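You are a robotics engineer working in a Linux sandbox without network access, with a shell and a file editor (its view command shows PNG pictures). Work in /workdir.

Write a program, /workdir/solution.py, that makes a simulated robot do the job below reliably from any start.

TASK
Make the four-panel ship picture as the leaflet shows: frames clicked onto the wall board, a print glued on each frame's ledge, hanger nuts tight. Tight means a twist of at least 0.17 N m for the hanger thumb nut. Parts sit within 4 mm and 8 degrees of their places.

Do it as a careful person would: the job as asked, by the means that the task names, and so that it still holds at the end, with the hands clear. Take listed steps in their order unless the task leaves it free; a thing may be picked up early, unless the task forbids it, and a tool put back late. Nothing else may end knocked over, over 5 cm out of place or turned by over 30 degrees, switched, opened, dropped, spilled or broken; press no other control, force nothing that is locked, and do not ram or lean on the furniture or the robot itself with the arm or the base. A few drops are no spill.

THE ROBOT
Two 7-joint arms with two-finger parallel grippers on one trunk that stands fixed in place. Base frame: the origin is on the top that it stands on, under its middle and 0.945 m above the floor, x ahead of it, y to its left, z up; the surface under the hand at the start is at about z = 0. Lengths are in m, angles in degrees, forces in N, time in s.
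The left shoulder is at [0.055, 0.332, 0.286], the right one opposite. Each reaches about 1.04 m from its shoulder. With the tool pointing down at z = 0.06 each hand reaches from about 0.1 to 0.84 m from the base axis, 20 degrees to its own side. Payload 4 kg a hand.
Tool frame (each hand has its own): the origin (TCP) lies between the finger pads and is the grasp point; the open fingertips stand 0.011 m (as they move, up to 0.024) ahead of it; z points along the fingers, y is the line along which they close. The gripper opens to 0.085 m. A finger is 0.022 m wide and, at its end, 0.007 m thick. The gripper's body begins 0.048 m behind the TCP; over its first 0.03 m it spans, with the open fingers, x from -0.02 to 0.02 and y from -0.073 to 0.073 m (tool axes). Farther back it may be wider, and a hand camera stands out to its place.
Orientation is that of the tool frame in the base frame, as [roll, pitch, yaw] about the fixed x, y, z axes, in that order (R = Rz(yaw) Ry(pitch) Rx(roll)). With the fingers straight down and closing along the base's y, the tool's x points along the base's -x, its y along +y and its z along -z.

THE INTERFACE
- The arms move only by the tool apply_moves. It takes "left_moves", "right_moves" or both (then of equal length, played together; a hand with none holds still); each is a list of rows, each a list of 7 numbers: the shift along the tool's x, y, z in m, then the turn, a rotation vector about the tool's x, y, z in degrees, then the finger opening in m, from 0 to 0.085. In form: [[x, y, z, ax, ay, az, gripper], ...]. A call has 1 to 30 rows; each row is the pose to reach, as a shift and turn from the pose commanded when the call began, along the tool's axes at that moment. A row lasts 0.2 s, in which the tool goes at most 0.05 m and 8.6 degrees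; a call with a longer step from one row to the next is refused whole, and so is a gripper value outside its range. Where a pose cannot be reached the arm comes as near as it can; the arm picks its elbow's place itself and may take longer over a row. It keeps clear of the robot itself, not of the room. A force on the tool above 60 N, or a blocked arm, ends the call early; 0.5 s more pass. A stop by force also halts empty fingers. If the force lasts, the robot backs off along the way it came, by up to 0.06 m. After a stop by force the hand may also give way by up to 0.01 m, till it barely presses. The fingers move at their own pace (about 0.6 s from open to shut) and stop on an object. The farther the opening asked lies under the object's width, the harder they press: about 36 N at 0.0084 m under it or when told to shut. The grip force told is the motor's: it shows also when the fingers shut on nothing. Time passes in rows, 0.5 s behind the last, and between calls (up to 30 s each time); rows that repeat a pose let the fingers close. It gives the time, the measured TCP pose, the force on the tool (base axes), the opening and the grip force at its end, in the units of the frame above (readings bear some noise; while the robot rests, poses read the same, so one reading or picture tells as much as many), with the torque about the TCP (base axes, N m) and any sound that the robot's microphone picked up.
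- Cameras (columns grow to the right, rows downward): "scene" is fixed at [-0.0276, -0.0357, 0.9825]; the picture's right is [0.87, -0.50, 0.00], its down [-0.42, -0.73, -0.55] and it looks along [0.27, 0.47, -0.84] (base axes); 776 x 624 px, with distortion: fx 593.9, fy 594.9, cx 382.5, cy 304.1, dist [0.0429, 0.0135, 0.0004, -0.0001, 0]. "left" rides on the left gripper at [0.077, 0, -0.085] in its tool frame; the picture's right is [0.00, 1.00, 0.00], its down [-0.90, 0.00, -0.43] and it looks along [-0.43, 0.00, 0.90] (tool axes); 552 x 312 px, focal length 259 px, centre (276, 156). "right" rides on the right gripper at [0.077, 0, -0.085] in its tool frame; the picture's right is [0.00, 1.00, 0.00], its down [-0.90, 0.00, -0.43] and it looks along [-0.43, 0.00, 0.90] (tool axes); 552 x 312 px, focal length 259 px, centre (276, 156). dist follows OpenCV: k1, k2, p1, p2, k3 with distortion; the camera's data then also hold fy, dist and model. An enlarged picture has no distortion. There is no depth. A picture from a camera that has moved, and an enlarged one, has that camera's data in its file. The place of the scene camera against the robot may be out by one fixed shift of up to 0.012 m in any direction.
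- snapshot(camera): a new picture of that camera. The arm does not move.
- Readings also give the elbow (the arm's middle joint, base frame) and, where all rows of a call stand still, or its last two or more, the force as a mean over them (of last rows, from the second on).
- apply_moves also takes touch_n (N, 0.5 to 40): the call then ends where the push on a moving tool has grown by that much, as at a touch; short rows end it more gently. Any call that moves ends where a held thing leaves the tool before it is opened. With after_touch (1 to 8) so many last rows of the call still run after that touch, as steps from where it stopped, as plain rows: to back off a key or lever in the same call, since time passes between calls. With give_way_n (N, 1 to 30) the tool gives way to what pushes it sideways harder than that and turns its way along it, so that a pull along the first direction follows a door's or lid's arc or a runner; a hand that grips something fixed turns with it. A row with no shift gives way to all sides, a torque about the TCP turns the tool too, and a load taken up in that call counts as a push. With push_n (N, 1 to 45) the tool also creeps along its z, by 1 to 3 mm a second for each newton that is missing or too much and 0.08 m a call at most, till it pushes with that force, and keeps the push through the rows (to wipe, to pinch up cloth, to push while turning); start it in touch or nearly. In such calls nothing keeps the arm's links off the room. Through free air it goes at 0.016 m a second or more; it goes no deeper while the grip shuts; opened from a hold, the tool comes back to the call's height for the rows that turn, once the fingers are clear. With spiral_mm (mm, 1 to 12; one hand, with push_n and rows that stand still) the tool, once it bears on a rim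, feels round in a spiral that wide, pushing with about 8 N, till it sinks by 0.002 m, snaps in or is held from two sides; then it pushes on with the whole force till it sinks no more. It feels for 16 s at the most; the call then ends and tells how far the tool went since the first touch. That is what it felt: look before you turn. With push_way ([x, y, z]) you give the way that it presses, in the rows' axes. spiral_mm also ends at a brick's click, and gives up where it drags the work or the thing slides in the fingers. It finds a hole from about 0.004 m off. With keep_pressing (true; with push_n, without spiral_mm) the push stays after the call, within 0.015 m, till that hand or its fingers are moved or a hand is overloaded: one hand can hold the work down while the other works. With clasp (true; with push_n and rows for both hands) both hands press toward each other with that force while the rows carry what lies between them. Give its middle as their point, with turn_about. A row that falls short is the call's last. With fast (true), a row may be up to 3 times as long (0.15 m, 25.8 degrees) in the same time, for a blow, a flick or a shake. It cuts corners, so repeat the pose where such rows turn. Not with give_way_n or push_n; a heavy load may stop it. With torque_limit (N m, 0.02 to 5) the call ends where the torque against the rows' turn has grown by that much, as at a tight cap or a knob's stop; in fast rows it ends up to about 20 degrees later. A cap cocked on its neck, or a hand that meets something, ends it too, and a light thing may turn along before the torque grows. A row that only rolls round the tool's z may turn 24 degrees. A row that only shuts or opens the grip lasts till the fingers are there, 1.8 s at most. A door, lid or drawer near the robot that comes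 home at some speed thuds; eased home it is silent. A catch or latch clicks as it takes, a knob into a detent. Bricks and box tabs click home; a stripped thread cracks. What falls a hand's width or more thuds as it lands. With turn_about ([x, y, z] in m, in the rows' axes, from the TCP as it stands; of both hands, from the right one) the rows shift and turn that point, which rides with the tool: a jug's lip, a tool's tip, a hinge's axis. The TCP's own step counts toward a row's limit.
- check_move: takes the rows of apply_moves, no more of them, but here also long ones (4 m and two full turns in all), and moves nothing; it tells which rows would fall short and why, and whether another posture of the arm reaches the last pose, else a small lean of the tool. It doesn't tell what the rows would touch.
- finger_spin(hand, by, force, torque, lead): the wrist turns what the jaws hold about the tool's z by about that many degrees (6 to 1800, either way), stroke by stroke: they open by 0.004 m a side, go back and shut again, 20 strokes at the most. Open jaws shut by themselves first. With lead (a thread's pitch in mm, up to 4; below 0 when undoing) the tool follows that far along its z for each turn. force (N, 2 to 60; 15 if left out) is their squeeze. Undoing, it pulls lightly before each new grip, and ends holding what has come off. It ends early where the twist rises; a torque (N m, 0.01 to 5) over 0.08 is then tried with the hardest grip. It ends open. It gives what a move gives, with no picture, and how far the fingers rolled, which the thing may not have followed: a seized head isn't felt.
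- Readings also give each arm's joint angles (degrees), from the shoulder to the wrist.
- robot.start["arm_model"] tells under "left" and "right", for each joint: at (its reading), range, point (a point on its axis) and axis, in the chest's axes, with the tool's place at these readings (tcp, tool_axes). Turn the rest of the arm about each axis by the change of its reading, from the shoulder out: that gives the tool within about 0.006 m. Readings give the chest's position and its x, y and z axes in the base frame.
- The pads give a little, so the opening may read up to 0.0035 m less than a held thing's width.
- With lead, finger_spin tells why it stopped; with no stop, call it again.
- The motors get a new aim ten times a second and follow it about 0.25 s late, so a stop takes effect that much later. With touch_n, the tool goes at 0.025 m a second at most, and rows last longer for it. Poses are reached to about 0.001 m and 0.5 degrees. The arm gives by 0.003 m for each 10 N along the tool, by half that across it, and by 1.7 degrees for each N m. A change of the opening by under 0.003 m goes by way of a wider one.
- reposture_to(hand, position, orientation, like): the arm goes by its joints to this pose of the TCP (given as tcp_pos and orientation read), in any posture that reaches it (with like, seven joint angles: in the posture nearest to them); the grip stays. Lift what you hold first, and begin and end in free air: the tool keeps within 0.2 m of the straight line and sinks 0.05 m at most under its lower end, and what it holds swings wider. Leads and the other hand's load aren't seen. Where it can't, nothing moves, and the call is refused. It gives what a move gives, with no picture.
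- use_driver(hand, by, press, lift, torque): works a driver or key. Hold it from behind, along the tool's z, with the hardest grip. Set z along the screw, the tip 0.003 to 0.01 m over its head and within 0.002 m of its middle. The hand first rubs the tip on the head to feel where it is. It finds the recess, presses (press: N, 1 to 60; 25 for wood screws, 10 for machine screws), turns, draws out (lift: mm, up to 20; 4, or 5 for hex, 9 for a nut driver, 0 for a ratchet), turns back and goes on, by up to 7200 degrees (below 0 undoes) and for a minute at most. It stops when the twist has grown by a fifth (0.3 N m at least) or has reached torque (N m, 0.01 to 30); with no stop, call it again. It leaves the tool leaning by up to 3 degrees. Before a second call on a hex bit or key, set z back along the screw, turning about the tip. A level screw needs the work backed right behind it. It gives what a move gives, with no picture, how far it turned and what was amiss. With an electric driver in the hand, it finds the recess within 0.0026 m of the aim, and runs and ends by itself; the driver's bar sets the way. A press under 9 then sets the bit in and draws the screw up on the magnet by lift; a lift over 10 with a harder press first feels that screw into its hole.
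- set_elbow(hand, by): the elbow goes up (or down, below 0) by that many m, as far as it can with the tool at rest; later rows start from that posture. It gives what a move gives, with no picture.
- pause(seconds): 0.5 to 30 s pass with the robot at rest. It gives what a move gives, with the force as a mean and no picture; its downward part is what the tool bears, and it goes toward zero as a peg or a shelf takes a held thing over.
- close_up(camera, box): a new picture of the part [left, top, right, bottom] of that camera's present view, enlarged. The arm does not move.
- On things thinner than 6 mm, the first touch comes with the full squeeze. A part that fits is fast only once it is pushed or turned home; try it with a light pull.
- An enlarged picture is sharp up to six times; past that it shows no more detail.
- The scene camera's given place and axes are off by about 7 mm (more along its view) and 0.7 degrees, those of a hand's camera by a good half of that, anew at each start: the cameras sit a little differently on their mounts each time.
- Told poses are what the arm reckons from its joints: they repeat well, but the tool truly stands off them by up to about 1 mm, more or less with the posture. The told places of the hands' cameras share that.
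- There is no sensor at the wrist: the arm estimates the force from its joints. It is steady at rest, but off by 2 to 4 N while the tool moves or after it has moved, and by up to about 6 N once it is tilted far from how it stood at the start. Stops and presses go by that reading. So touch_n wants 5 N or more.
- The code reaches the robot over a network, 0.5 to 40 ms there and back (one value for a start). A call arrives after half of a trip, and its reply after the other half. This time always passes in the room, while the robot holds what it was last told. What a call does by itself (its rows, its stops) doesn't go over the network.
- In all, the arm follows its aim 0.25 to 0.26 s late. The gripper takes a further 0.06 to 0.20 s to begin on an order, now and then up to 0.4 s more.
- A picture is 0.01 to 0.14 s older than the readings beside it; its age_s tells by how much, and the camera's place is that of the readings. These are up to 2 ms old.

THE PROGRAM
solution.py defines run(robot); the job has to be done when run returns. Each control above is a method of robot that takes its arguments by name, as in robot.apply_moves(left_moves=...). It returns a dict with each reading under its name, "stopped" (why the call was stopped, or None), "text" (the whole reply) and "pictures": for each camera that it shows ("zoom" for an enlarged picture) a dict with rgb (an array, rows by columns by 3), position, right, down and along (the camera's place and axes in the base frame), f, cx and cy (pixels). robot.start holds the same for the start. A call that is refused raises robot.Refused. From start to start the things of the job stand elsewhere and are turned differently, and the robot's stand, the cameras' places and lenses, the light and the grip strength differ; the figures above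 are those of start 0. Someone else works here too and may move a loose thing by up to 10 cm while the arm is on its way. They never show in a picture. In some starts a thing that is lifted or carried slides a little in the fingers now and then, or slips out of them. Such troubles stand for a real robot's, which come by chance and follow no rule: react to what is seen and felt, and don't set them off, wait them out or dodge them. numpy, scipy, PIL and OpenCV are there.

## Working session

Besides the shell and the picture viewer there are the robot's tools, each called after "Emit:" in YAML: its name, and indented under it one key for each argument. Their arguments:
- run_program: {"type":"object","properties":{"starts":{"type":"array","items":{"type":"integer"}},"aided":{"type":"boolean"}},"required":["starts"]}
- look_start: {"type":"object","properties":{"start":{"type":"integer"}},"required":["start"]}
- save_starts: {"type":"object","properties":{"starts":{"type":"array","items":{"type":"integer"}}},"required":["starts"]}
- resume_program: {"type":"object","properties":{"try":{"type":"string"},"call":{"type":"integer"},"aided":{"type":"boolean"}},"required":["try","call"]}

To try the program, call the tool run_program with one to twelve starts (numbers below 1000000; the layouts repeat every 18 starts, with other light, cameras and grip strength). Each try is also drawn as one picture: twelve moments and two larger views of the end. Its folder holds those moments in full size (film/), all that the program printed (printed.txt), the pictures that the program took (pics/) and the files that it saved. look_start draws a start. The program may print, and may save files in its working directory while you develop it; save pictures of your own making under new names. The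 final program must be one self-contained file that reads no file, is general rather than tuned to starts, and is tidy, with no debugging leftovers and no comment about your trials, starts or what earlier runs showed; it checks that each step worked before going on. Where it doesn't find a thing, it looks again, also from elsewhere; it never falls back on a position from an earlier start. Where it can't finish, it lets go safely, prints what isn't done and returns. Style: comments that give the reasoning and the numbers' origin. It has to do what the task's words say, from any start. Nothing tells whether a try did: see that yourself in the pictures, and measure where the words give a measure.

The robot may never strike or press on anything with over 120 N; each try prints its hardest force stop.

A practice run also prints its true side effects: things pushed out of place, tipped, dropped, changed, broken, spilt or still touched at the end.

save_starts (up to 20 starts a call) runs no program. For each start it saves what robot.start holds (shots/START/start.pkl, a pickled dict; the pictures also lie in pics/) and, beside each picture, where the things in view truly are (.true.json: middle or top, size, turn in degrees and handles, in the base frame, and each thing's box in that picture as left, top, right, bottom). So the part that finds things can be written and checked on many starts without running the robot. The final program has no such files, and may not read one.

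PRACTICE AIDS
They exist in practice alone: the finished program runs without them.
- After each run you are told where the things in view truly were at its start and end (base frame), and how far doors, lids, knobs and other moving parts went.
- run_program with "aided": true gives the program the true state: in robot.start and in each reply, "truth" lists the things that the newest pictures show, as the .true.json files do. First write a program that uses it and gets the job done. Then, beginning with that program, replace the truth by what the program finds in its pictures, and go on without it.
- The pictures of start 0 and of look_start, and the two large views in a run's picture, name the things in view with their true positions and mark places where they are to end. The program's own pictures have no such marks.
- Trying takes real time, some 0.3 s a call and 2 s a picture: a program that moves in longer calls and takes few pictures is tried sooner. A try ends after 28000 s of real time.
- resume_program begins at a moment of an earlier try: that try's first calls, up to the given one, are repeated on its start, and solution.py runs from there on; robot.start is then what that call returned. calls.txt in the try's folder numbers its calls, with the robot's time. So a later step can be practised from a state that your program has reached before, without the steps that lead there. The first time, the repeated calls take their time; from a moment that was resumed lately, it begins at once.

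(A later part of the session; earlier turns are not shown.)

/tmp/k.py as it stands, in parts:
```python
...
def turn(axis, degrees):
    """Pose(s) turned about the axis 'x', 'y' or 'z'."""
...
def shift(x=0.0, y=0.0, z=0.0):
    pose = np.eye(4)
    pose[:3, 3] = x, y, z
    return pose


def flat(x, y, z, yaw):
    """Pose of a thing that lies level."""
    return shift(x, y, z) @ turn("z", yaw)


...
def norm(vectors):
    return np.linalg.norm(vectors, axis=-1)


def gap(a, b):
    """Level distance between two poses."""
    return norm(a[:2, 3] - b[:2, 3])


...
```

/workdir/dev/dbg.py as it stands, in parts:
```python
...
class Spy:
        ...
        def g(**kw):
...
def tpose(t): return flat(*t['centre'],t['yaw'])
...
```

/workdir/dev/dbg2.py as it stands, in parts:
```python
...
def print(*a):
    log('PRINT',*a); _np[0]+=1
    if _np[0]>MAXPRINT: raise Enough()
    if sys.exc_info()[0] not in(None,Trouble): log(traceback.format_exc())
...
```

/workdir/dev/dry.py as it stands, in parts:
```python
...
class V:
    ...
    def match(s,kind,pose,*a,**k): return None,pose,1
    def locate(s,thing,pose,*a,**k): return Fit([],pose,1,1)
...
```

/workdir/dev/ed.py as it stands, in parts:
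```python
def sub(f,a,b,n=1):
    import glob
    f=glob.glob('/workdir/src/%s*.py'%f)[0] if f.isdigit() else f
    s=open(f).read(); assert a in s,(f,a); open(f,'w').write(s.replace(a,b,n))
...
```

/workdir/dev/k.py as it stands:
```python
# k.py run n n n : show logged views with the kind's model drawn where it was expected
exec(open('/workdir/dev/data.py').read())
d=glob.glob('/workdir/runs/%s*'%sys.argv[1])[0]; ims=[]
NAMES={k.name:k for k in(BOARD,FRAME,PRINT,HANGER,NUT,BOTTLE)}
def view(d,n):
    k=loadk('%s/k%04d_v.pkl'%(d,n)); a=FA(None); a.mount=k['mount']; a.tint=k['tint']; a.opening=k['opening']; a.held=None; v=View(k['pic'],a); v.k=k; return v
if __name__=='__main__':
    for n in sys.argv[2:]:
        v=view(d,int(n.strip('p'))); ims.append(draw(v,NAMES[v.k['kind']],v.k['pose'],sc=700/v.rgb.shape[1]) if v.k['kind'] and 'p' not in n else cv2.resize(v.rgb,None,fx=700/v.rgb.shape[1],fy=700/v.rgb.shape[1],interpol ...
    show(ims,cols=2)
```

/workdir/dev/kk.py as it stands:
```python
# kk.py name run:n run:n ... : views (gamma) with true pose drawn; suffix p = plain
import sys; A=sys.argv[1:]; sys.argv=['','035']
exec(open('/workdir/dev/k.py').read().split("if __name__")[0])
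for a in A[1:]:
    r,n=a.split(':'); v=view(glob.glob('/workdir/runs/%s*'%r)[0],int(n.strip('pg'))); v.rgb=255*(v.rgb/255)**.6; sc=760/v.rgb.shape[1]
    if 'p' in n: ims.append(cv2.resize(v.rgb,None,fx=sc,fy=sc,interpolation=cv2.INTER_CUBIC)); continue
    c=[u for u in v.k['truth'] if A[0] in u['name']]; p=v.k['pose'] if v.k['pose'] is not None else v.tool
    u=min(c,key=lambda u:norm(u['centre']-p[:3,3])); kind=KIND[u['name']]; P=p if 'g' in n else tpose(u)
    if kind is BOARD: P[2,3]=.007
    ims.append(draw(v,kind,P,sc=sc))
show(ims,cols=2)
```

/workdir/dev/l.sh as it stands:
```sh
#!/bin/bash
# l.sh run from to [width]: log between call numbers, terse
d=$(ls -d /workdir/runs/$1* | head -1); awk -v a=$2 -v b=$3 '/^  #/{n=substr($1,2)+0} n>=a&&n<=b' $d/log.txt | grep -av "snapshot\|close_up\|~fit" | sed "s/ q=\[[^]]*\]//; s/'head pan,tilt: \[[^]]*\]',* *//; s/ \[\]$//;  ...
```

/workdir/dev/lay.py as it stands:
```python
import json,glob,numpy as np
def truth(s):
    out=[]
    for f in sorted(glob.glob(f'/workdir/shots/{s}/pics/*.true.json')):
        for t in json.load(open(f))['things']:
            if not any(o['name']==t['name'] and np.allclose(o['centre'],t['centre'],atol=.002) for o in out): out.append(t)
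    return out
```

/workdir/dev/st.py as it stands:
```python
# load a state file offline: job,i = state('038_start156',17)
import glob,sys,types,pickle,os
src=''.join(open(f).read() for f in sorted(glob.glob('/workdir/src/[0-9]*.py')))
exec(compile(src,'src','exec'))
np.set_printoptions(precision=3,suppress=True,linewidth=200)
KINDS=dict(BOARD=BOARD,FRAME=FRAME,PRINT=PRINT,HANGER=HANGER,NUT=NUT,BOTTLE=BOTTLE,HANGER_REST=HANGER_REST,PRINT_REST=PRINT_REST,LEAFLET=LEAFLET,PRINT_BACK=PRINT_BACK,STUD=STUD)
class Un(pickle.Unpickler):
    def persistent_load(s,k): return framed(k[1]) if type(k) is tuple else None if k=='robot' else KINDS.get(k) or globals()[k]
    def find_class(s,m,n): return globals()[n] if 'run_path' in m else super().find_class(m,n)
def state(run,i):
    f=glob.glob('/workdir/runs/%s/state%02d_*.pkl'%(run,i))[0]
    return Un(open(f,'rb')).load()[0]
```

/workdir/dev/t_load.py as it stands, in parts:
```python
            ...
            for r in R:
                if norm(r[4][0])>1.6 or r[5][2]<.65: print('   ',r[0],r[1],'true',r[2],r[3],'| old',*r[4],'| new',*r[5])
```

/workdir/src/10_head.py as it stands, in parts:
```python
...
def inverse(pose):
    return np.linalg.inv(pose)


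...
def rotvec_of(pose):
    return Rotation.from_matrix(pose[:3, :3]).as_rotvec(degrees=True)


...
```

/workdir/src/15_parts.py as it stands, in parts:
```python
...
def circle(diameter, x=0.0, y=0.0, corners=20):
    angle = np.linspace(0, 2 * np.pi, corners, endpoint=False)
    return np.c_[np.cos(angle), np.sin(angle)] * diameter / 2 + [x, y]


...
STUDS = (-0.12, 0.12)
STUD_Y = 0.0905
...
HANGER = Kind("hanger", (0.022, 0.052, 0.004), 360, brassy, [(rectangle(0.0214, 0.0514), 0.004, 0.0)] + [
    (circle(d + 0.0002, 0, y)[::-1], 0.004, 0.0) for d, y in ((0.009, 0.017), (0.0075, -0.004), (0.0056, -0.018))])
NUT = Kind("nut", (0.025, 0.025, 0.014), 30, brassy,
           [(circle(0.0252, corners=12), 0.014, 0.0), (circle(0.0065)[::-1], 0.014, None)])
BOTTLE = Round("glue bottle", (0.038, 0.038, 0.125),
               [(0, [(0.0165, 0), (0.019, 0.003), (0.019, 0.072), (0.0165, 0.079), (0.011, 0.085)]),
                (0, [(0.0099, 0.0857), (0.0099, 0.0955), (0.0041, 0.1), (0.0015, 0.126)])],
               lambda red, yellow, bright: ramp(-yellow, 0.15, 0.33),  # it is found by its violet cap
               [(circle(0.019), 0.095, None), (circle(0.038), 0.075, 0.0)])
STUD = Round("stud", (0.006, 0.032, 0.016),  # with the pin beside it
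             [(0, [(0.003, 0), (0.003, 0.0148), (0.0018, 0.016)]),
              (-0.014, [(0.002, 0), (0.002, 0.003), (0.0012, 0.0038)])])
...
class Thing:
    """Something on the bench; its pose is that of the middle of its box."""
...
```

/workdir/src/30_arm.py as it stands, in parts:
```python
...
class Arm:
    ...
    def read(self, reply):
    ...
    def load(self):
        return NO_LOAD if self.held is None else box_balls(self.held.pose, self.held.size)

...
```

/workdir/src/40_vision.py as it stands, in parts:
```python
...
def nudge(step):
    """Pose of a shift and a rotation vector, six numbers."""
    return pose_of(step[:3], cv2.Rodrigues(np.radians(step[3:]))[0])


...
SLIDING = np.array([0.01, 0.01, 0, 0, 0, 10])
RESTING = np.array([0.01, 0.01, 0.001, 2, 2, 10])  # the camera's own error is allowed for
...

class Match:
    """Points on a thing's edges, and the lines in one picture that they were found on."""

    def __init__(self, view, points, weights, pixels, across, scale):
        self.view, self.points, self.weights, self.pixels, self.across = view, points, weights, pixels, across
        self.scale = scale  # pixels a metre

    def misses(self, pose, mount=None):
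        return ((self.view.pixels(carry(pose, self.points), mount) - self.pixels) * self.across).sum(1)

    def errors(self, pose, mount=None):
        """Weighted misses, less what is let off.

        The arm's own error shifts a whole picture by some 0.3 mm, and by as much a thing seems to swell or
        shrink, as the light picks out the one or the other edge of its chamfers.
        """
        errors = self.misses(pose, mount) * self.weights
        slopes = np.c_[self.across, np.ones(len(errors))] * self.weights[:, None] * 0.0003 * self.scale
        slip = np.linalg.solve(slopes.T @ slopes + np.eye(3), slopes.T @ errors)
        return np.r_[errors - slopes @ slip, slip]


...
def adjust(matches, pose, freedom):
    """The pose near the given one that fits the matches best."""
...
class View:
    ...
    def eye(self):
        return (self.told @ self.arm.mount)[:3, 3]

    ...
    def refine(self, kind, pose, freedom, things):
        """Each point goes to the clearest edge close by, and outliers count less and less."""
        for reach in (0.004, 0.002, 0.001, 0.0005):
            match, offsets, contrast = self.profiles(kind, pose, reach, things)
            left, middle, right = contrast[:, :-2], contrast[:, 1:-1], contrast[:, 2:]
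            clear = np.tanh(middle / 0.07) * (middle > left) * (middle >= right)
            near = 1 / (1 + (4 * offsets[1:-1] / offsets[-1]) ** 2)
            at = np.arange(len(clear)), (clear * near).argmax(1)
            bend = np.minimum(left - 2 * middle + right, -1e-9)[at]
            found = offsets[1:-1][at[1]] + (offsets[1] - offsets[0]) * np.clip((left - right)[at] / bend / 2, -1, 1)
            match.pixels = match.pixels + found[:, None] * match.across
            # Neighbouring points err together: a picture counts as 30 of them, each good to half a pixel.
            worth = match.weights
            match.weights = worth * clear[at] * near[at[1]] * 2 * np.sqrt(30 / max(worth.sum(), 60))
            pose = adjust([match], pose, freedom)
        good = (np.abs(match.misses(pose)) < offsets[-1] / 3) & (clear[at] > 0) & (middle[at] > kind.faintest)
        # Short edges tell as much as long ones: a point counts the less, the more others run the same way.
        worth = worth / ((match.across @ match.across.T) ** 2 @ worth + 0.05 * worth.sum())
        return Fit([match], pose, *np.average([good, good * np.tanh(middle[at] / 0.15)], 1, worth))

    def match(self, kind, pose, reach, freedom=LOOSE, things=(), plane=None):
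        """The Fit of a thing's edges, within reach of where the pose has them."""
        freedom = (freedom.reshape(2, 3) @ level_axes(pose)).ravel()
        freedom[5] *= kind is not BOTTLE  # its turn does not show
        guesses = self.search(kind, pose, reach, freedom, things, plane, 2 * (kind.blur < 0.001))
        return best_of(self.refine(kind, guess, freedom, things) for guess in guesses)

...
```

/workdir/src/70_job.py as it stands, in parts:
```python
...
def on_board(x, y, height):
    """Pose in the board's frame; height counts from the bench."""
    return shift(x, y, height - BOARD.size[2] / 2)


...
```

```bash
cd /workdir; OMP_NUM_THREADS=1 python3 dev/kk.py nut 038_start158:567 038_start158:567g 037_start138:590 037_start138:590g; dev/l.sh 038_start158 555 572 200
```

```text
  #555 r t=1052 1r[0,0.4,0.1,0,0,0,38.0]  p=[100.7,119.2,107.7] f=[-0.7,0.1,-2.4] w=38.5 gf=0.0 
    ~reach_for nut n=105 share=0.85/0.64 d=[-2.1,-1.3,0.5] r=[-0.9,0.8,1.4] | vs truth [-1.5,-0.9,0.5] yaw -0.3 tilt 1/0
  #557 r t=1053 2r[-2.1,-0.8,50.4,-0.3,0,-1.4,38.0]  p=[95.1,107.7,58.2] f=[0.7,1.3,-0.3] w=38.5 gf=0.0 
    ~reach_for nut n=105 share=0.85/0.58 d=[0.4,0.2,1.6] r=[-0.2,0.2,-0.2] | vs truth [-1.2,-0.3,1.6] yaw -0.4 tilt 0/0
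  #559 r t=1055 8r[-0.1,0.1,30.0,0,0,0.1,38.0] T6 p=[93.1,101.3,28.6] f=[-1.6,0.6,-0.6] w=38.5 gf=0.0 
  #560 r t=1056 1r[0,0,0,0,0,0,0.0]  p=[93.4,102.2,28.9] f=[-1.2,0.4,-1.6] w=23.1 gf=38.7 
  #561 r t=1058 3r[-12.5,0,-58.7,0,0,0,0.0]  p=[93.4,101.7,89.4] f=[-0.9,-0.2,-2.6] w=23.1 gf=38.8 
  #564 r t=1067 2r[0,-50.0,0,0,0,0,0.0]  p=[427.3,265.6,113.5] f=[-0.9,1.4,-1.6] w=23.1 gf=39.0 
  #566 r t=1068 2r[0,50.0,0,0,0,0,0.0]  p=[416.8,314.2,111.2] f=[-0.5,0.2,0.3] w=23.1 gf=38.7 
    ~board_by_mark hanger n=239 share=0.66/0.48 d=[-0.4,-4.3,0.0] r=[0,0,-0.8] | vs truth [-1.6,-0.6,0.0] yaw 0.1 tilt 0/0
    ~see_load nut n=68 share=0.60/0.49 d=[-7.5,-7.4,-6.5] r=[-4.6,4.9,-5.6] | vs truth [7.8,1.1,-6.6] yaw 3.2 tilt 7/0
    ~see_load nut n=68 share=0.58/0.48 d=[-7.2,-7.1,-6.2] r=[-4.6,4.6,-5.4] | vs truth [7.4,1.0,-6.3] yaw 3.4 tilt 6/0
    ~see_load nut n=68 share=0.56/0.47 d=[-0.8,-0.8,-1.1] r=[-0.4,0.9,2.2] | vs truth [8.7,1.2,-7.3] yaw 5.6 tilt 7/0
  #568 r t=1071 11r[19.2,-0.1,38.4,-1.6,0,-7.7,0.0] T6 p=[405.4,312.4,70.9] f=[-1.3,-1.0,-0.8] w=23.1 gf=38.9 
  #569 r t=1072 1r[-0.5,-0.4,-0.3,0.1,0.1,0,0.0]  p=[406.7,311.6,72.1] f=[-0.4,-0.6,-2.4] w=23.1 gf=38.3 
  #570 r t=1072 1r[0.6,0.8,0.7,0.1,0.1,0,0.0]  p=[405.9,312.2,71.2] f=[0.6,-0.6,-1.8] w=23.1 gf=38.3 
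    ~true_up ([-0.5,0.2,-0.4],[-0.1,-0.1,-0.0]) -> ([0,0,-0.1],[0.1,0.4,-0.0])
  #571 r t=1076 13r[3.7,0.1,17.6,0,0,0,0.0] T6 p=[406.1,313.0,59.0] f=[-1.4,0.5,-0.7] w=23.1 gf=38.8 [TOUCH
  #572 r t=1077 1r[0,0,0,0,0,0,29.0]  p=[406.1,312.9,58.8] f=[-1.3,0.8,-1.3] w=29.3 gf=0.0 
```

View /workdir/v/m.png

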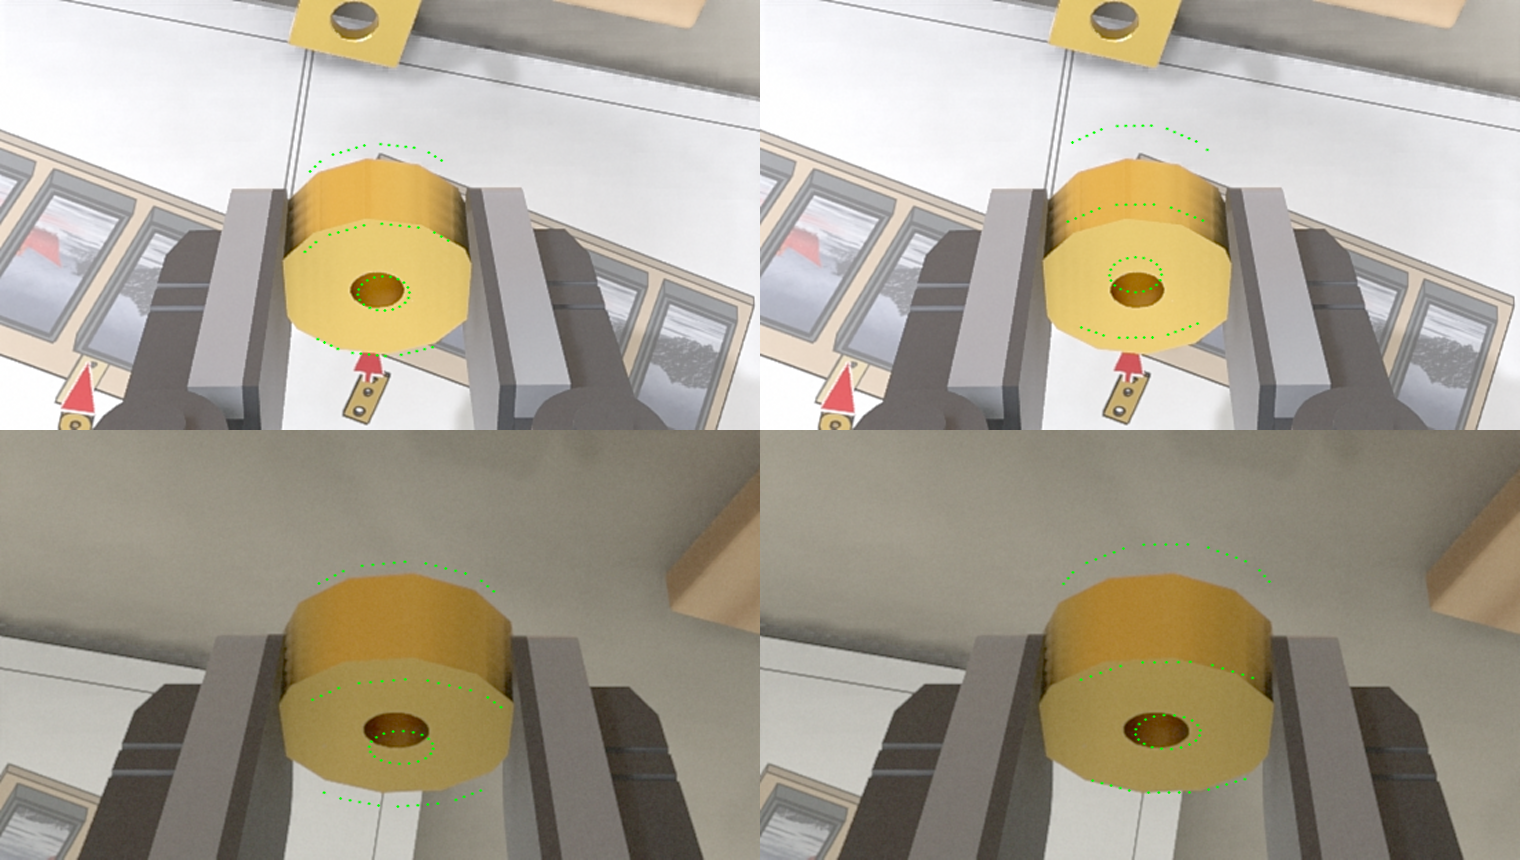

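```bash
cd /workdir; grep -a -n "inspect nut" runs/038_start158/log.txt | head -8 | cut -c1-170; python3 - <<'EOF'
import glob,pickle,numpy as np
for r in ('038_start158','038_start72'):
  out=[]
  for f in sorted(glob.glob('/workdir/runs/%s/k????_v.pkl'%r)):
    k=pickle.load(open(f,'rb'))
    c=[u for u in k['truth'] or [] if 'thumb' in u['name'] and u['tilt']>30]
    if c and k['kind']=='nut': out.append((int(f[-10:-6]),c[0]['centre'],c[0]['tilt'],c[0]['size']))
  print(r,out[:8])
EOF
```

```text
776:    ~inspect nut from [418, 314, 31] False | vs truth [19.7, 4.0, 1.0] yaw 11.0 tilt 0/90
785:    ~inspect nut from [416, 315, 31] False | vs truth [17.7, 4.5, 1.0] yaw 11.8 tilt 0/90
799:    ~inspect nut from [415, 314, 31] False | vs truth [17.3, 3.4, 1.0] yaw 11.9 tilt 0/90
815:    ~inspect nut from [415, 314, 31] False | vs truth [16.6, 3.5, 1.0] yaw 11.5 tilt 0/90
830:    ~inspect nut from [415, 315, 31] False | vs truth [17.5, 2.8, 1.0] yaw 10.9 tilt 0/90
844:    ~inspect nut from [415, 314, 31] False | vs truth [17.2, 2.5, 1.0] yaw 10.9 tilt 0/90
860:    ~inspect nut from [415, 314, 31] False | vs truth [16.4, 1.4, 1.0] yaw 10.9 tilt 0/90
875:    ~inspect nut from [415, 315, 31] False | vs truth [16.4, 2.1, 1.0] yaw 10.9 tilt 0/90
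038_start158 [(575, [0.398, 0.31, 0.03], 90, [0.025, 0.025, 0.014]), (577, [0.398, 0.31, 0.03], 90, [0.025, 0.025, 0.014]), (581, [0.398, 0.31, 0.03], 90, [0.025, 0.025, 0.014]), (583, [0.398, 0.31, 0.03], 90, [0.025, 0.025, 0.014]), (594, [0.398, 0.311, 0.03], 90, [0.025, 0.025, 0.014]), (605, [0.398, 0.311, 0.03], 90, [0.025, 0.025, 0.014]), (607, [0.398, 0.311, 0.03], 90, [0.025, 0.025, 0.014]), (617, [0.398, 0.312, 0.03], 90, [0.025, 0.025, 0.014])]
038_start72 []
```

```bash
cd /workdir; OMP_NUM_THREADS=1 python3 dev/kk.py nut 038_start158:575p 038_start158:577p 038_start158:583p 038_start158:607p; grep -a "EXPER" runs/038_start72/log.txt
```

```text
    ~EXPERIMENT edge
    ~EXPERIMENT failed the nut is out of reach
```

View /workdir/v/m.png

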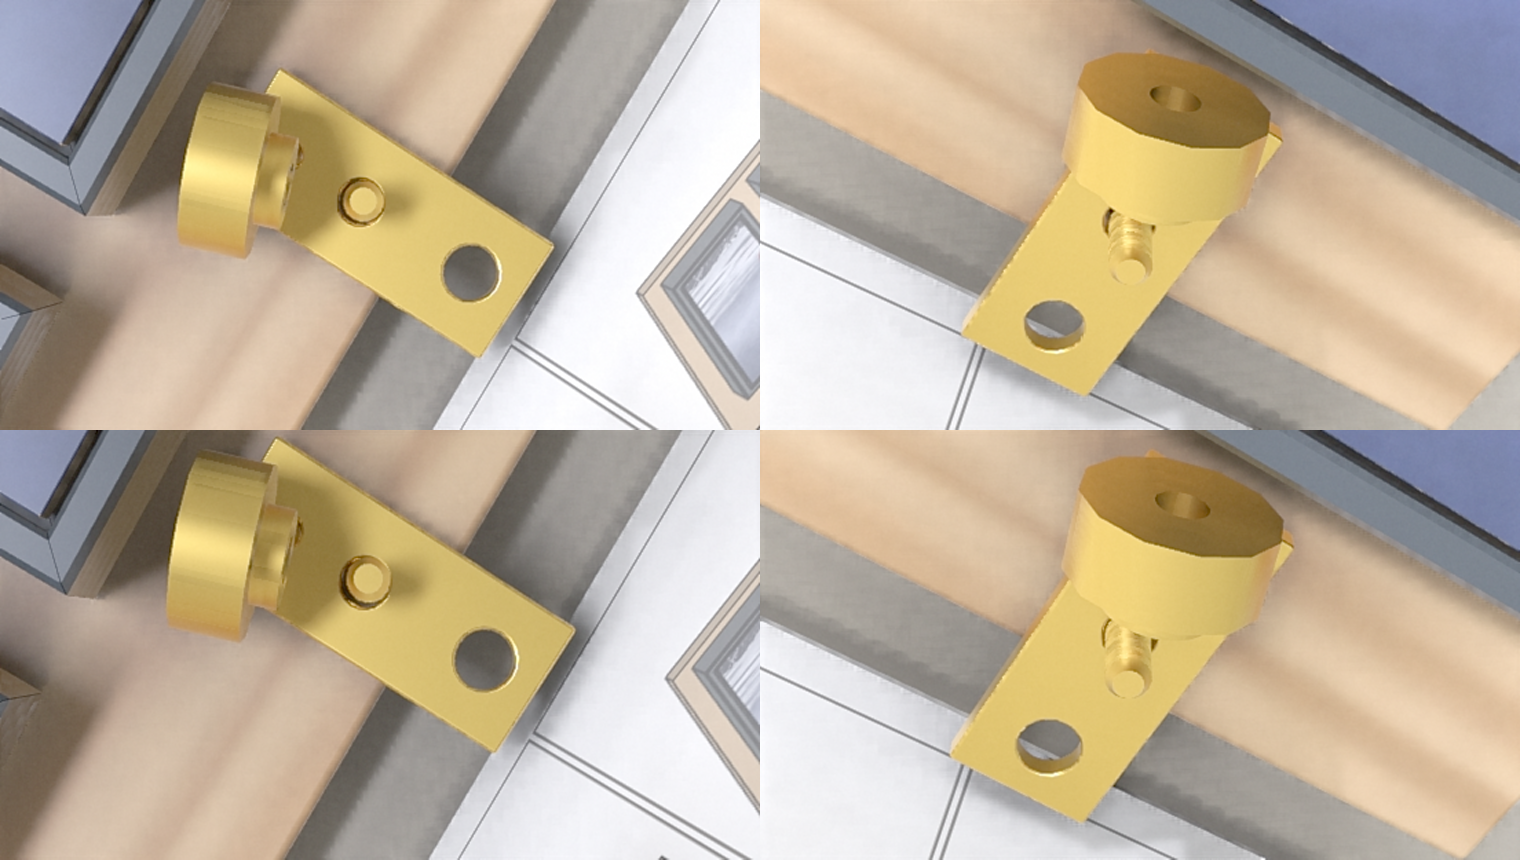

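```bash
cd /workdir; OMP_NUM_THREADS=1 python3 dev/kk.py "wall hanger" 038_start160:427g 038_start146:440g 038_start159:447g 037_start129:489g
```

```text
(no output)
```

View /workdir/v/m.png

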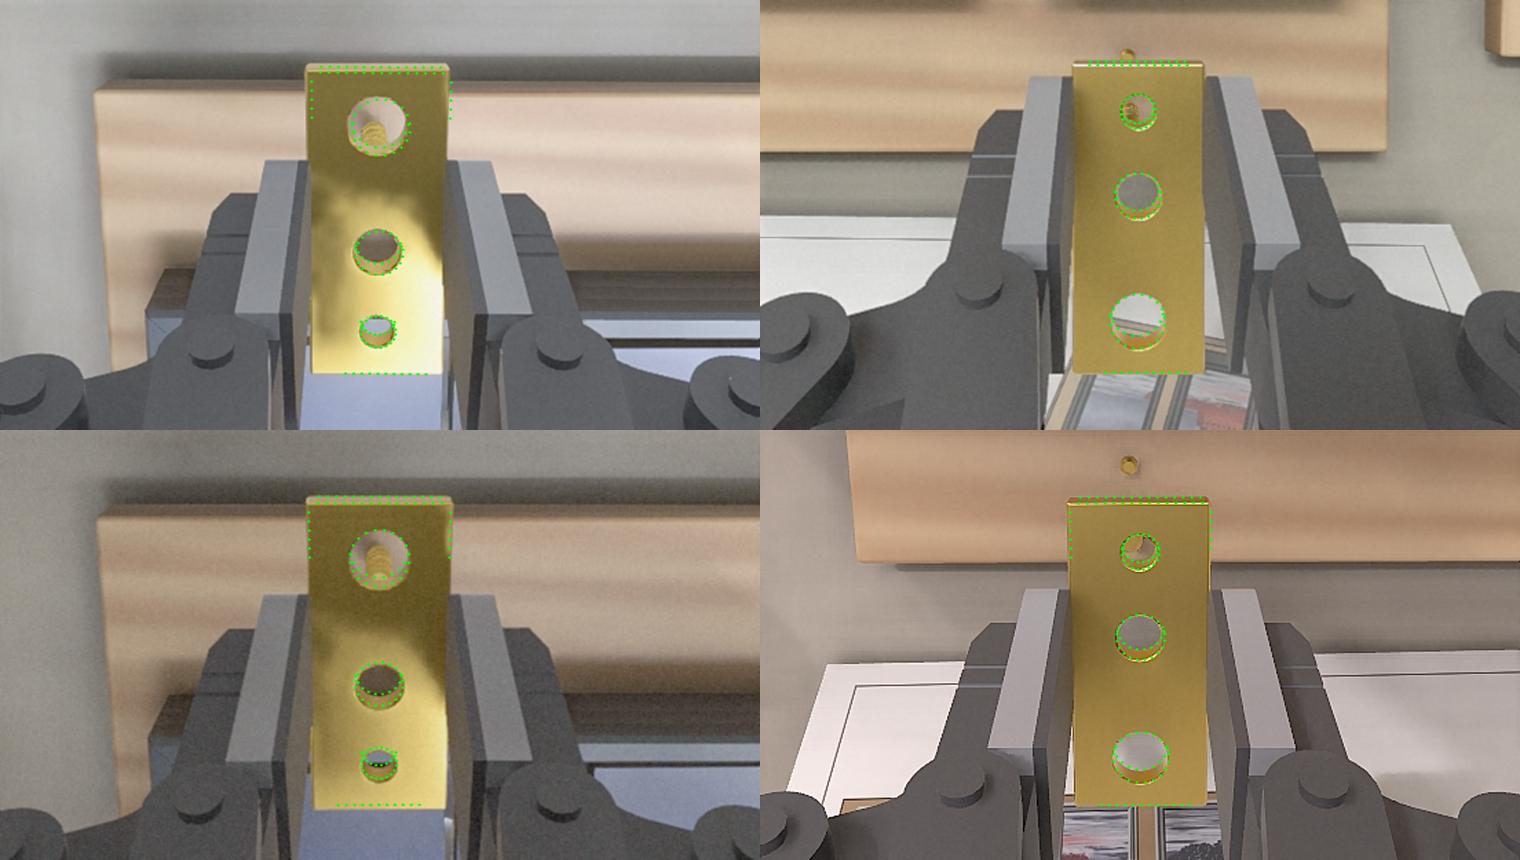

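```bash
cd /workdir; cat dev/ed.py; cat dev/off.py | head -20; rm -rf src_bak_038; cp -r src src_bak_038; python3 - <<'EOF'
exec(open('/workdir/dev/ed.py').read())
sub('15','''           [(circle(0.0252, corners=12), 0.014, 0.0), (circle(0.0065)[::-1], 0.014, None)])''','''           [(circle(0.0252, corners=12), 0.014, 0.004), (circle(0.0065)[::-1], 0.014, None)])''')
EOF
cat > dev/t_load_new.py <<'EOF'
def new(view,part,guess,pads):
    near = view.locate(part, guess, 0.003, plane=pads)
    far = view.locate(part, guess, min(0.015, part.kind.radius / 3), plane=pads)
    far = view.locate(part, far.pose, 0.003, plane=pads)
    matches, pose, share, _ = near if near.merit > 0.88 * far.merit else far
    change = inverse(guess) @ pose
    lean, sunk = rotvec_of(change) @ pads[2], change[2, 3]
    lean *= abs(np.radians(lean)) * part.kind.radius > 0.0025
    sunk *= abs(sunk)*part.kind.radius > 0.000125
    pose = guess @ nudge(np.r_[change[:2, 3], sunk, lean * pads[2]])
    return adjust(matches, pose, SLIDING),share
EOF
sed -i 's/if norm(r\[4\]\[0\])>1.6 or r\[5\]\[2\]<.65:/if norm(r[5][0])>1.1 or r[5][2]<.75 or norm(r[4][0])>2:/' dev/t_load.py; OMP_NUM_THREADS=1 python3 dev/t_load.py nut,hanger v | cut -c1-150
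```

```text
def sub(f,a,b,n=1):
    import glob
    f=glob.glob('/workdir/src/%s*.py'%f)[0] if f.isdigit() else f
    s=open(f).read(); assert a in s,(f,a); open(f,'w').write(s.replace(a,b,n))
def cut(f,a,z,b):
    "replace from a up to (not including) z"
    import glob
    f=glob.glob('/workdir/src/%s*.py'%f)[0] if f.isdigit() else f
    s=open(f).read(); i=s.index(a); j=s.index(z,i+len(a)) if z else len(s); open(f,'w').write(s[:i]+b+s[j:])
# offline helpers: exec the src pieces
import sys,glob,pickle,json,time; sys.path[:0]=['/workdir/dev']
for f in sorted(glob.glob('/workdir/src/[0-9]*.py')): exec(compile(open(f).read(),f,'exec'))
import lay
np.set_printoptions(precision=4,suppress=True,linewidth=200)
class Fake:
    class Refused(Exception): pass
    def __init__(s,n): s.start=pickle.load(open(f'/workdir/shots/{n}/start.pkl','rb'))
def tpose(t): return flat(*t['centre'],t['yaw'])
nut 42
  rms xy 1.36 z 0.82  max xy 3.0 z 2.6 tilt rms 0.9
  rms xy 1.36 z 0.51  max xy 3.0 z 1.5 tilt rms 0.9
    036_start36 437 true [0.6 0.5 0.5] 1 | old [ 0.2 -0.3  2.1] 0 0.97 | new [-0.4 -0.1 -0. ] 0 0.97
    037_start113 468 true [ 2.3 -1.2  0.7] 2 | old [1.4 0.2 0. ] 0 0.98 | new [1.4 0.2 0. ] 0 0.98
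    037_start133 619 true [-1.7  1.2  0.1] 1 | old [-1.3  0.8  0. ] 0 1.0 | new [-1.3  0.8  0. ] 0 1.0
    037_start134 550 true [-1.3  0.4 -0.2] 1 | old [-1.   0.7 -0. ] 0 0.97 | new [-1.   0.7 -0. ] 0 0.97
    037_start138 590 true [2.7 0.3 0.2] 1 | old [ 0.2 -1.4  0. ] 0 1.0 | new [ 0.2 -1.4  0. ] 0 1.0
    037_start138 632 true [-0.9 -1.1  1. ] 1 | old [-0.7  1.  -0. ] 0 1.0 | new [-0.7  1.  -0. ] 0 1.0
    037_start138 660 true [ 1.1 -1.   0.3] 1 | old [ 2.2  0.7 -0. ] 0 1.0 | new [ 2.2  0.7 -0. ] 0 1.0
    037_start138 694 true [-0.8 -0.1  0.6] 1 | old [0.3 1.3 0. ] 0 1.0 | new [0.3 1.3 0. ] 0 1.0
    037_start138 868 true [ 1.7 -0.7 -0. ] 1 | old [ 0.3 -1.2  0. ] 0 1.0 | new [ 0.3 -1.2  0. ] 0 1.0
    038_start146 490 true [-0.7 -1.5  0.1] 1 | old [-1.2 -0.1  0. ] 0 0.95 | new [-1.2 -0.1  0. ] 0 0.95
    038_start158 567 true [2.3 1.6 0.8] 0 | old [-0.2  0.1  3. ] 0 0.97 | new [ 0.7  0.3 -0. ] 0 0.97
    038_start160 630 true [-0.6 -1.4 -0.2] 0 | old [ 0.8 -0.8  0. ] 0 0.98 | new [ 0.8 -0.8  0. ] 0 0.98
    038_start72 246 true [0.7 1.5 0.2] 1 | old [-0.3  0.3  2.8] 0 0.89 | new [-0.6 -0.4  0. ] 0 0.89
hanger 42
  rms xy 1.25 z 1.80  max xy 2.9 z 4.5 tilt rms 1.2
  rms xy 1.24 z 0.36  max xy 2.9 z 0.9 tilt rms 1.2
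    036_start118 429 true [-0.4  0.  -0.3] 0 | old [-0.5 -0.3 -3.5] 0 0.83 | new [ 0.2 -0.3 -0. ] 0 0.83
    036_start36 394 true [ 0.6  0.4 -0.3] 0 | old [ 0.3 -0.2  3.6] 0 0.95 | new [ 1.5 -0.2 -0. ] 0 0.95
    036_start36 416 true [0.4 0.7 0.3] 0 | old [0.2 0.2 2.8] 0 0.89 | new [-0.4  0.2  0. ] 0 0.89
    036_start54 397 true [ 0.5 -0.2  0. ] 0 | old [-0.1 -0.2  2.7] 0 0.96 | new [ 0.9 -0.2 -0. ] 0 0.96
    036_start54 420 true [-1.2 -0.3  0.3] 0 | old [-0.1  0.1  2. ] 0 0.93 | new [-0.6  0.1 -0. ] 0 0.93
    037_start113 446 true [ 0.8 -0.9  0.2] 1 | old [ 0.6 -0.3  1.9] 0 0.92 | new [ 0.2 -0.3 -0. ] 0 0.92
    037_start129 489 true [-1.1  0.6  0. ] 0 | old [-0.3 -0.1 -4. ] 0 0.9 | new [ 0.6 -0.1  0. ] 0 0.9
    037_start137 408 true [ 0.7  0.3 -0.1] 0 | old [-0.1  0.5  3.5] 0 0.88 | new [-0.1  0.1 -0. ] 0 0.88
    037_start138 414 true [ 1.7 -0.5  0.9] 0 | old [-1.1 -1.1  0. ] 0 0.91 | new [-1.1 -1.1  0. ] 0 0.91
    037_start138 469 true [-0.5  0.4 -0.1] 3 | old [-1.6  1.4 -0. ] 0 0.94 | new [-1.6  1.4 -0. ] 0 0.94
    038_start146 440 true [-0.4 -1.1  0.4] 0 | old [ 1.8  0.2 -4.1] 0 0.92 | new [ 0.1  0.  -0. ] 0 0.92
    038_start158 485 true [-0.7 -0.  -0.1] 3 | old [-2.2 -0.  -0. ] 0 0.94 | new [-2.2 -0.  -0. ] 0 0.94
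    038_start159 447 true [-0.1  0.9 -0.2] 0 | old [-0.5 -0.1  3.5] 0 0.93 | new [ 0.6 -0.1  0. ] 0 0.93
    038_start160 427 true [0.6 0.5 0.9] 0 | old [-0.1  0.5  3.4] 0 0.95 | new [ 0.9  0.4 -0. ] 0 0.95
    038_start54 333 true [ 0.3 -0.4  0.3] 0 | old [-0.2  0.5  2.6] 0 0.96 | new [ 0.8  0.5 -0. ] 0 0.96
    038_start72 63 true [-0.1  0.5  0.1] 0 | old [-0.2  0.3  2.2] 0 0.93 | new [0.4 0.3 0. ] 0 0.93
    038_start72 92 true [-0.3 -0.4  0.1] 0 | old [ 0.2 -0.1 -2.4] 0 0.87 | new [ 0.7 -0.1 -0. ] 0 0.87
```

```bash
cd /workdir; python3 - <<'EOF'
exec(open('/workdir/dev/ed.py').read())
sub('40','freedom[5] *= kind is not BOTTLE  # its turn does not show','freedom[5] *= not isinstance(kind, Round)  # its turn does not show')
EOF
cat > dev/t_stud.py <<'EOF'
import sys; A=sys.argv[1:]; sys.argv=['','035']
exec(open('/workdir/dev/k.py').read().split("if __name__")[0])
import os,re,multiprocessing as mp
def cases():
    for f in sorted(glob.glob('/workdir/runs/03[6-9]*/k????_v.pkl')):
        k=pickle.load(open(f,'rb'))
        if k['kind']=='hanger' and abs(k['pose'][2,3]-.016)<.001 and k['opening']>.024 and any(u['name']=='wall board' for u in k['truth'] or []): yield os.path.dirname(f),int(f[-10:-6])
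def one(c):
    v=view(*c); g=v.k['pose']; B=next(u for u in v.k['truth'] if u['name']=='wall board'); B=flat(*B['centre'][:2],.007,B['yaw'])
    true=min((B@on_board(x,STUD_Y,.022) for x in STUDS),key=lambda p:gap(p,g))
    if gap(true,g)>.012: return
    h=Thing(HANGER,g); s=Thing(STUD,g@shift(0,-.004,.006))
    a=v.locate(h,g,.005,SLIDING); b=v.locate(s,s.pose,.005,SLIDING,[h]); c2=v.locate(s,a.pose@shift(0,-.004,.006),.0015,SLIDING,[Thing(HANGER,a.pose)])
    e=lambda p: np.round((p-true)[:2,3]*1e3,1)
    return os.path.basename(c[0]),c[1],e(a.pose@shift(0,-.004)),round(a.share,2),e(b.pose),round(b.share,2),e(c2.pose),round(c2.share,2),round(np.degrees(np.arctan2(gap(shift(*v.eye),g),v.eye[2]-.016)))
if __name__=='__main__':
    cv2.setNumThreads(1)
    with mp.Pool(2) as P: R=[r for r in P.map(one,list(cases())) if r]
    for i in(2,4,6): e=np.array([r[i] for r in R]); print(len(R),'rms %.2f max %.1f share min %.2f med %.2f'%(np.sqrt((e**2).sum(1).mean()),norm(e).max(),min(r[i+1] for r in R),np.median([r[i+1] for r in R])))
    for r in R:
        if norm(r[4]-r[2])>1.1 or r[5]<.6 or r[3]<.7: print(*r)
EOF
OMP_NUM_THREADS=1 python3 dev/t_stud.py
```

```text
48 rms 1.62 max 4.0 share min 0.32 med 0.78
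48 rms 2.94 max 10.9 share min 0.00 med 0.78
48 rms 1.60 max 3.2 share min 0.33 med 0.90
036_start118 414 [-0.1 -1.3] 0.77 [ 0.4 -2. ] 0.47 [ 0.4 -0.7] 0.86 0
036_start36 422 [-0.  -0.6] 0.65 [-0.6 -0.8] 0.9 [-0.6 -0.8] 0.9 1
037_start127 539 [-2.6 -0.6] 0.6 [2.5 3. ] 0.5 [-2.  -0.8] 1.0 1
037_start127 547 [-1.8  0.6] 0.4 [-1.3 -0.6] 0.97 [-1.2 -0.2] 0.97 29
037_start129 460 [-0.2  0.1] 0.83 [0.  0.3] 0.48 [0.2 0. ] 0.97 1
037_start130 419 [0.7 0.4] 0.65 [1.1 0.8] 0.73 [0.3 0.7] 0.94 1
037_start133 466 [ 1.2 -1.2] 0.99 [-0.1 -0.9] 0.96 [ 1.2 -1.9] 0.96 1
037_start134 531 [1.1 1.1] 0.64 [1.1 0.8] 0.55 [1.4 0.8] 0.47 1
037_start137 414 [-0.5 -0.8] 0.97 [-0.9 -0. ] 0.57 [-1.1 -0.2] 0.68 1
037_start138 421 [ 3.9 -0.7] 0.32 [-2.  -4.9] 0.31 [ 1.8 -0. ] 0.45 1
037_start138 547 [-2.7  0.9] 0.87 [ 9.7 -5. ] 0.2 [-3.2  0.3] 0.89 29
037_start138 553 [-1.3  0.5] 0.81 [-4.5 -4.1] 0.48 [-1.9 -0.1] 0.76 29
038_start157 465 [0.8 1.7] 0.61 [0.9 0.6] 0.41 [0.1 1. ] 0.97 0
038_start157 483 [-2.1  0.9] 0.67 [-5.6  2.1] 0.39 [-2.6  1.2] 0.84 41
038_start158 544 [-0.2 -0.1] 0.65 [0.1 0.4] 0.92 [ 0.2 -0.6] 0.75 1
038_start159 453 [-0.5  0.3] 0.69 [-1.2  0.5] 0.68 [-1.  -0.5] 0.91 1
038_start159 497 [-0.3 -0.1] 0.74 [-0.6 -0.5] 0.0 [-0.7 -0.7] 0.33 15
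038_start160 496 [-0.7 -0.4] 0.84 [-4.1  5.1] 0.42 [-1.8 -0.2] 0.76 34
038_start160 627 [ 0.2 -0.3] 0.39 [-0.6 -0.5] 0.65 [-0.6 -0.5] 0.65 39
038_start54 355 [ 0.4 -0.6] 0.54 [ 0.2 -5. ] 0.4 [ 0.1 -0.6] 0.82 31
038_start72 69 [0.9 0.8] 0.67 [0.3 0. ] 0.95 [0.3 0. ] 0.95 1
038_start72 75 [1.6 0.7] 0.44 [ 2.2 -3.3] 0.34 [1.3 0.4] 0.89 29
```

```bash
cd /workdir; OMP_NUM_THREADS=1 python3 dev/kk.py "wall hanger" 037_start138:421p 038_start72:75p 037_start127:547p 038_start160:627p 038_start157:465p 037_start134:531p
```

```text
(no output)
```

View /workdir/v/m.png

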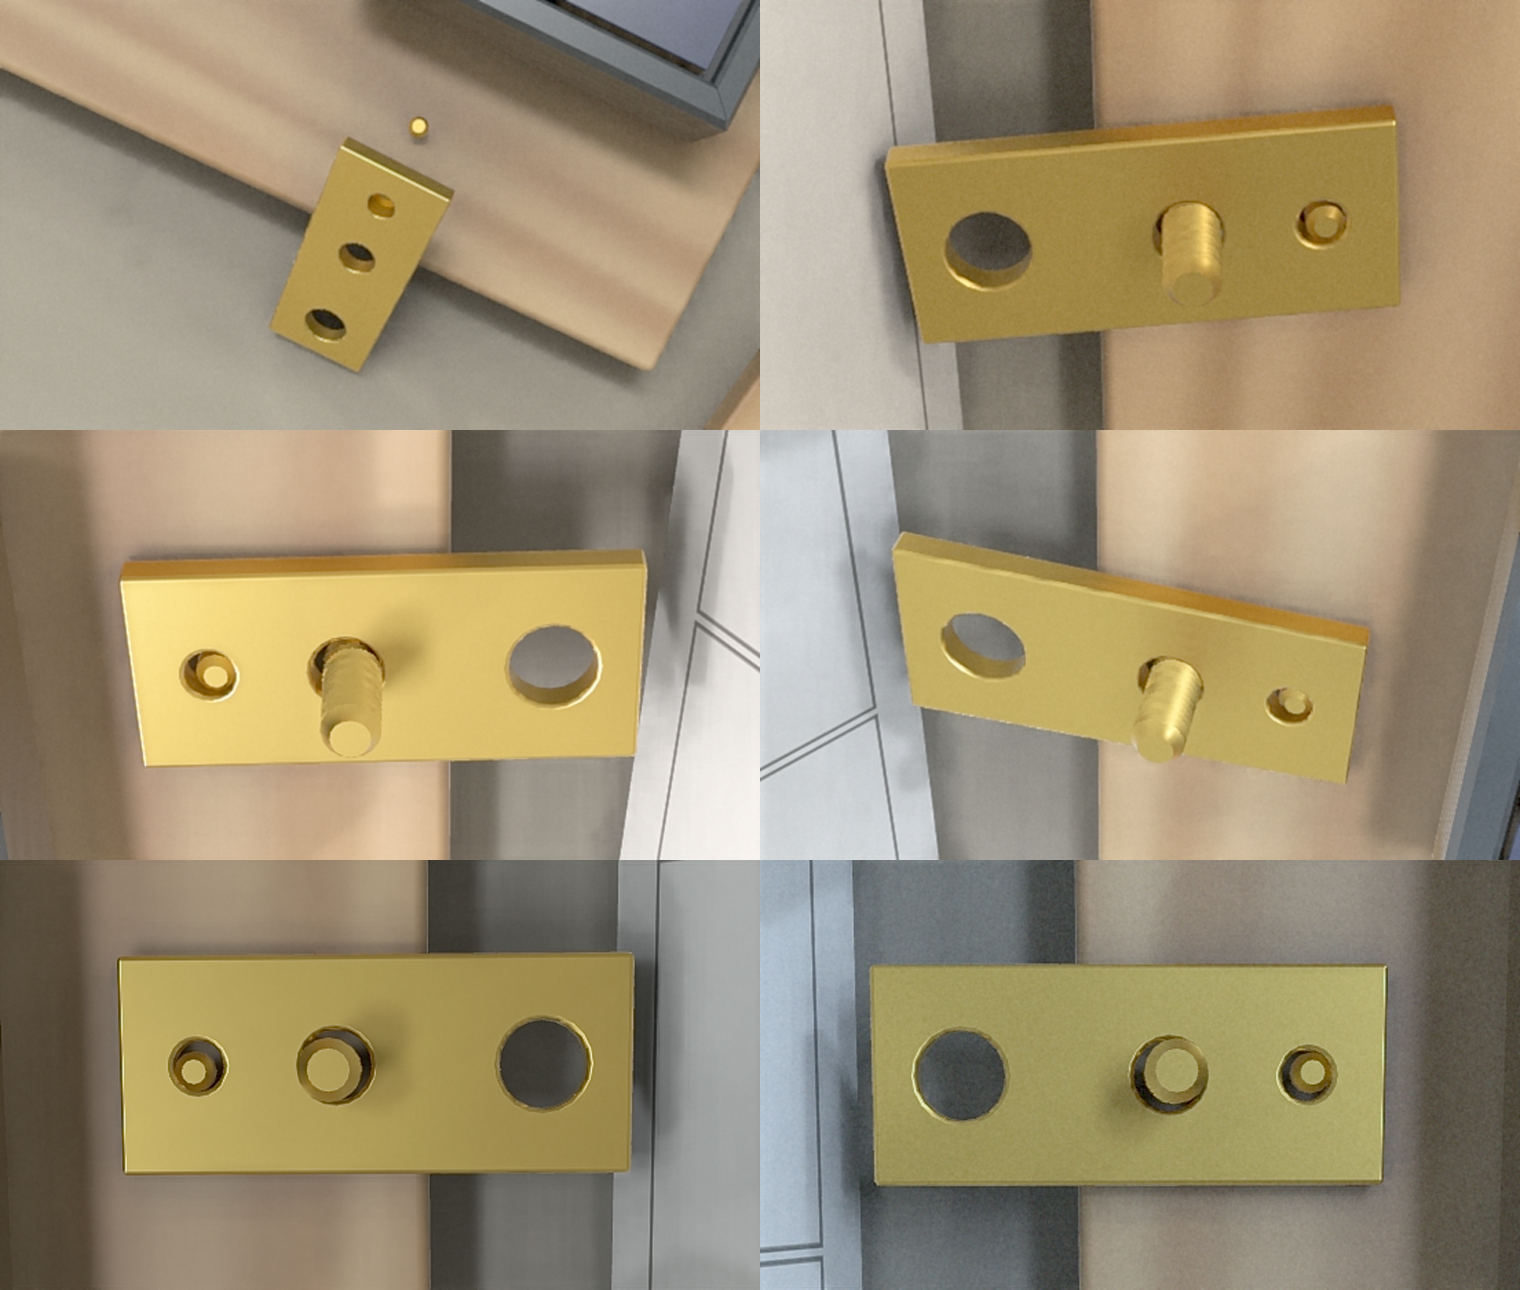

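```bash
cd /workdir; python3 - <<'EOF'
exec(open('/workdir/dev/ed.py').read())
sub('40','(np.abs(match.misses(pose)) < offsets[-1] / 3)','(np.abs(match.misses(pose)) < max(1.25, TOL * match.scale))')
sub('40','class Match:','TOL = 0.0003\nclass Match:')
EOF
cat > dev/t_tol.py <<'EOF'
import sys; A=sys.argv[1:]; sys.argv=['','035']
exec(open('/workdir/dev/k.py').read().split("if __name__")[0])
import os,re,multiprocessing as mp
K={'hanger':(HANGER,'wall hanger'),'nut':(NUT,'thumb nut')}
def cases(kind):
    for f in sorted(glob.glob('/workdir/runs/03[7-9]*/k????_v.pkl')):
        k=pickle.load(open(f,'rb'))
        if k['kind']==kind and k['opening']>.0245:
            c=[u for u in k['truth'] or [] if K[kind][1] in u['name'] and u['tilt']<3 and norm(u['centre']-k['pose'][:3,3])<.006]
            if c: yield os.path.dirname(f),int(f[-10:-6]),kind,c[0]
def one(c):
    global TOL
    v=view(*c[:2]); kind=K[c[2]][0]; g=tpose(c[3]); t=Thing(kind,g); out=[]
    for TOL in(.000167,.00025,.00033):
        out.append([v.locate(t,p,.005,RESTING).share for p in (g,g@turn('z',180 if kind is HANGER else 15)@shift(y=0 if kind is HANGER else .012),g@flat(.012,.005,0,25))])
    return out
if __name__=='__main__':
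    cv2.setNumThreads(1)
    for kind in K:
        C=list(cases(kind))[::2]
        with mp.Pool(2) as P: R=np.array(P.map(one,C))
        print(kind,len(R))
        for i in range(3): print('  right',np.percentile(R[:,i,0],[0,5,20,50]).round(2),' wrong a',np.percentile(R[:,i,1],[50,95,100]).round(2),' wrong b',np.percentile(R[:,i,2],[50,95,100]).round(2))
        for c,r in zip(C,R):
            if r[2,0]<.65: print(os.path.basename(c[0]),c[1],r[:,0].round(2))
EOF
OMP_NUM_THREADS=1 python3 dev/t_tol.py
```

```text
hanger 83
  right [0.71 0.76 0.84 0.93]  wrong a [0.6  0.7  0.72]  wrong b [0.2  0.33 0.39]
  right [0.76 0.79 0.89 0.94]  wrong a [0.62 0.7  0.72]  wrong b [0.2  0.34 0.39]
  right [0.77 0.84 0.93 0.97]  wrong a [0.64 0.71 0.74]  wrong b [0.22 0.38 0.42]
nut 73
  right [0.76 0.8  0.85 0.96]  wrong a [0.18 0.33 0.42]  wrong b [0.16 0.32 0.41]
  right [0.76 0.8  0.85 0.96]  wrong a [0.19 0.35 0.46]  wrong b [0.18 0.33 0.43]
  right [0.79 0.8  0.85 0.96]  wrong a [0.22 0.4  0.55]  wrong b [0.19 0.39 0.46]
```

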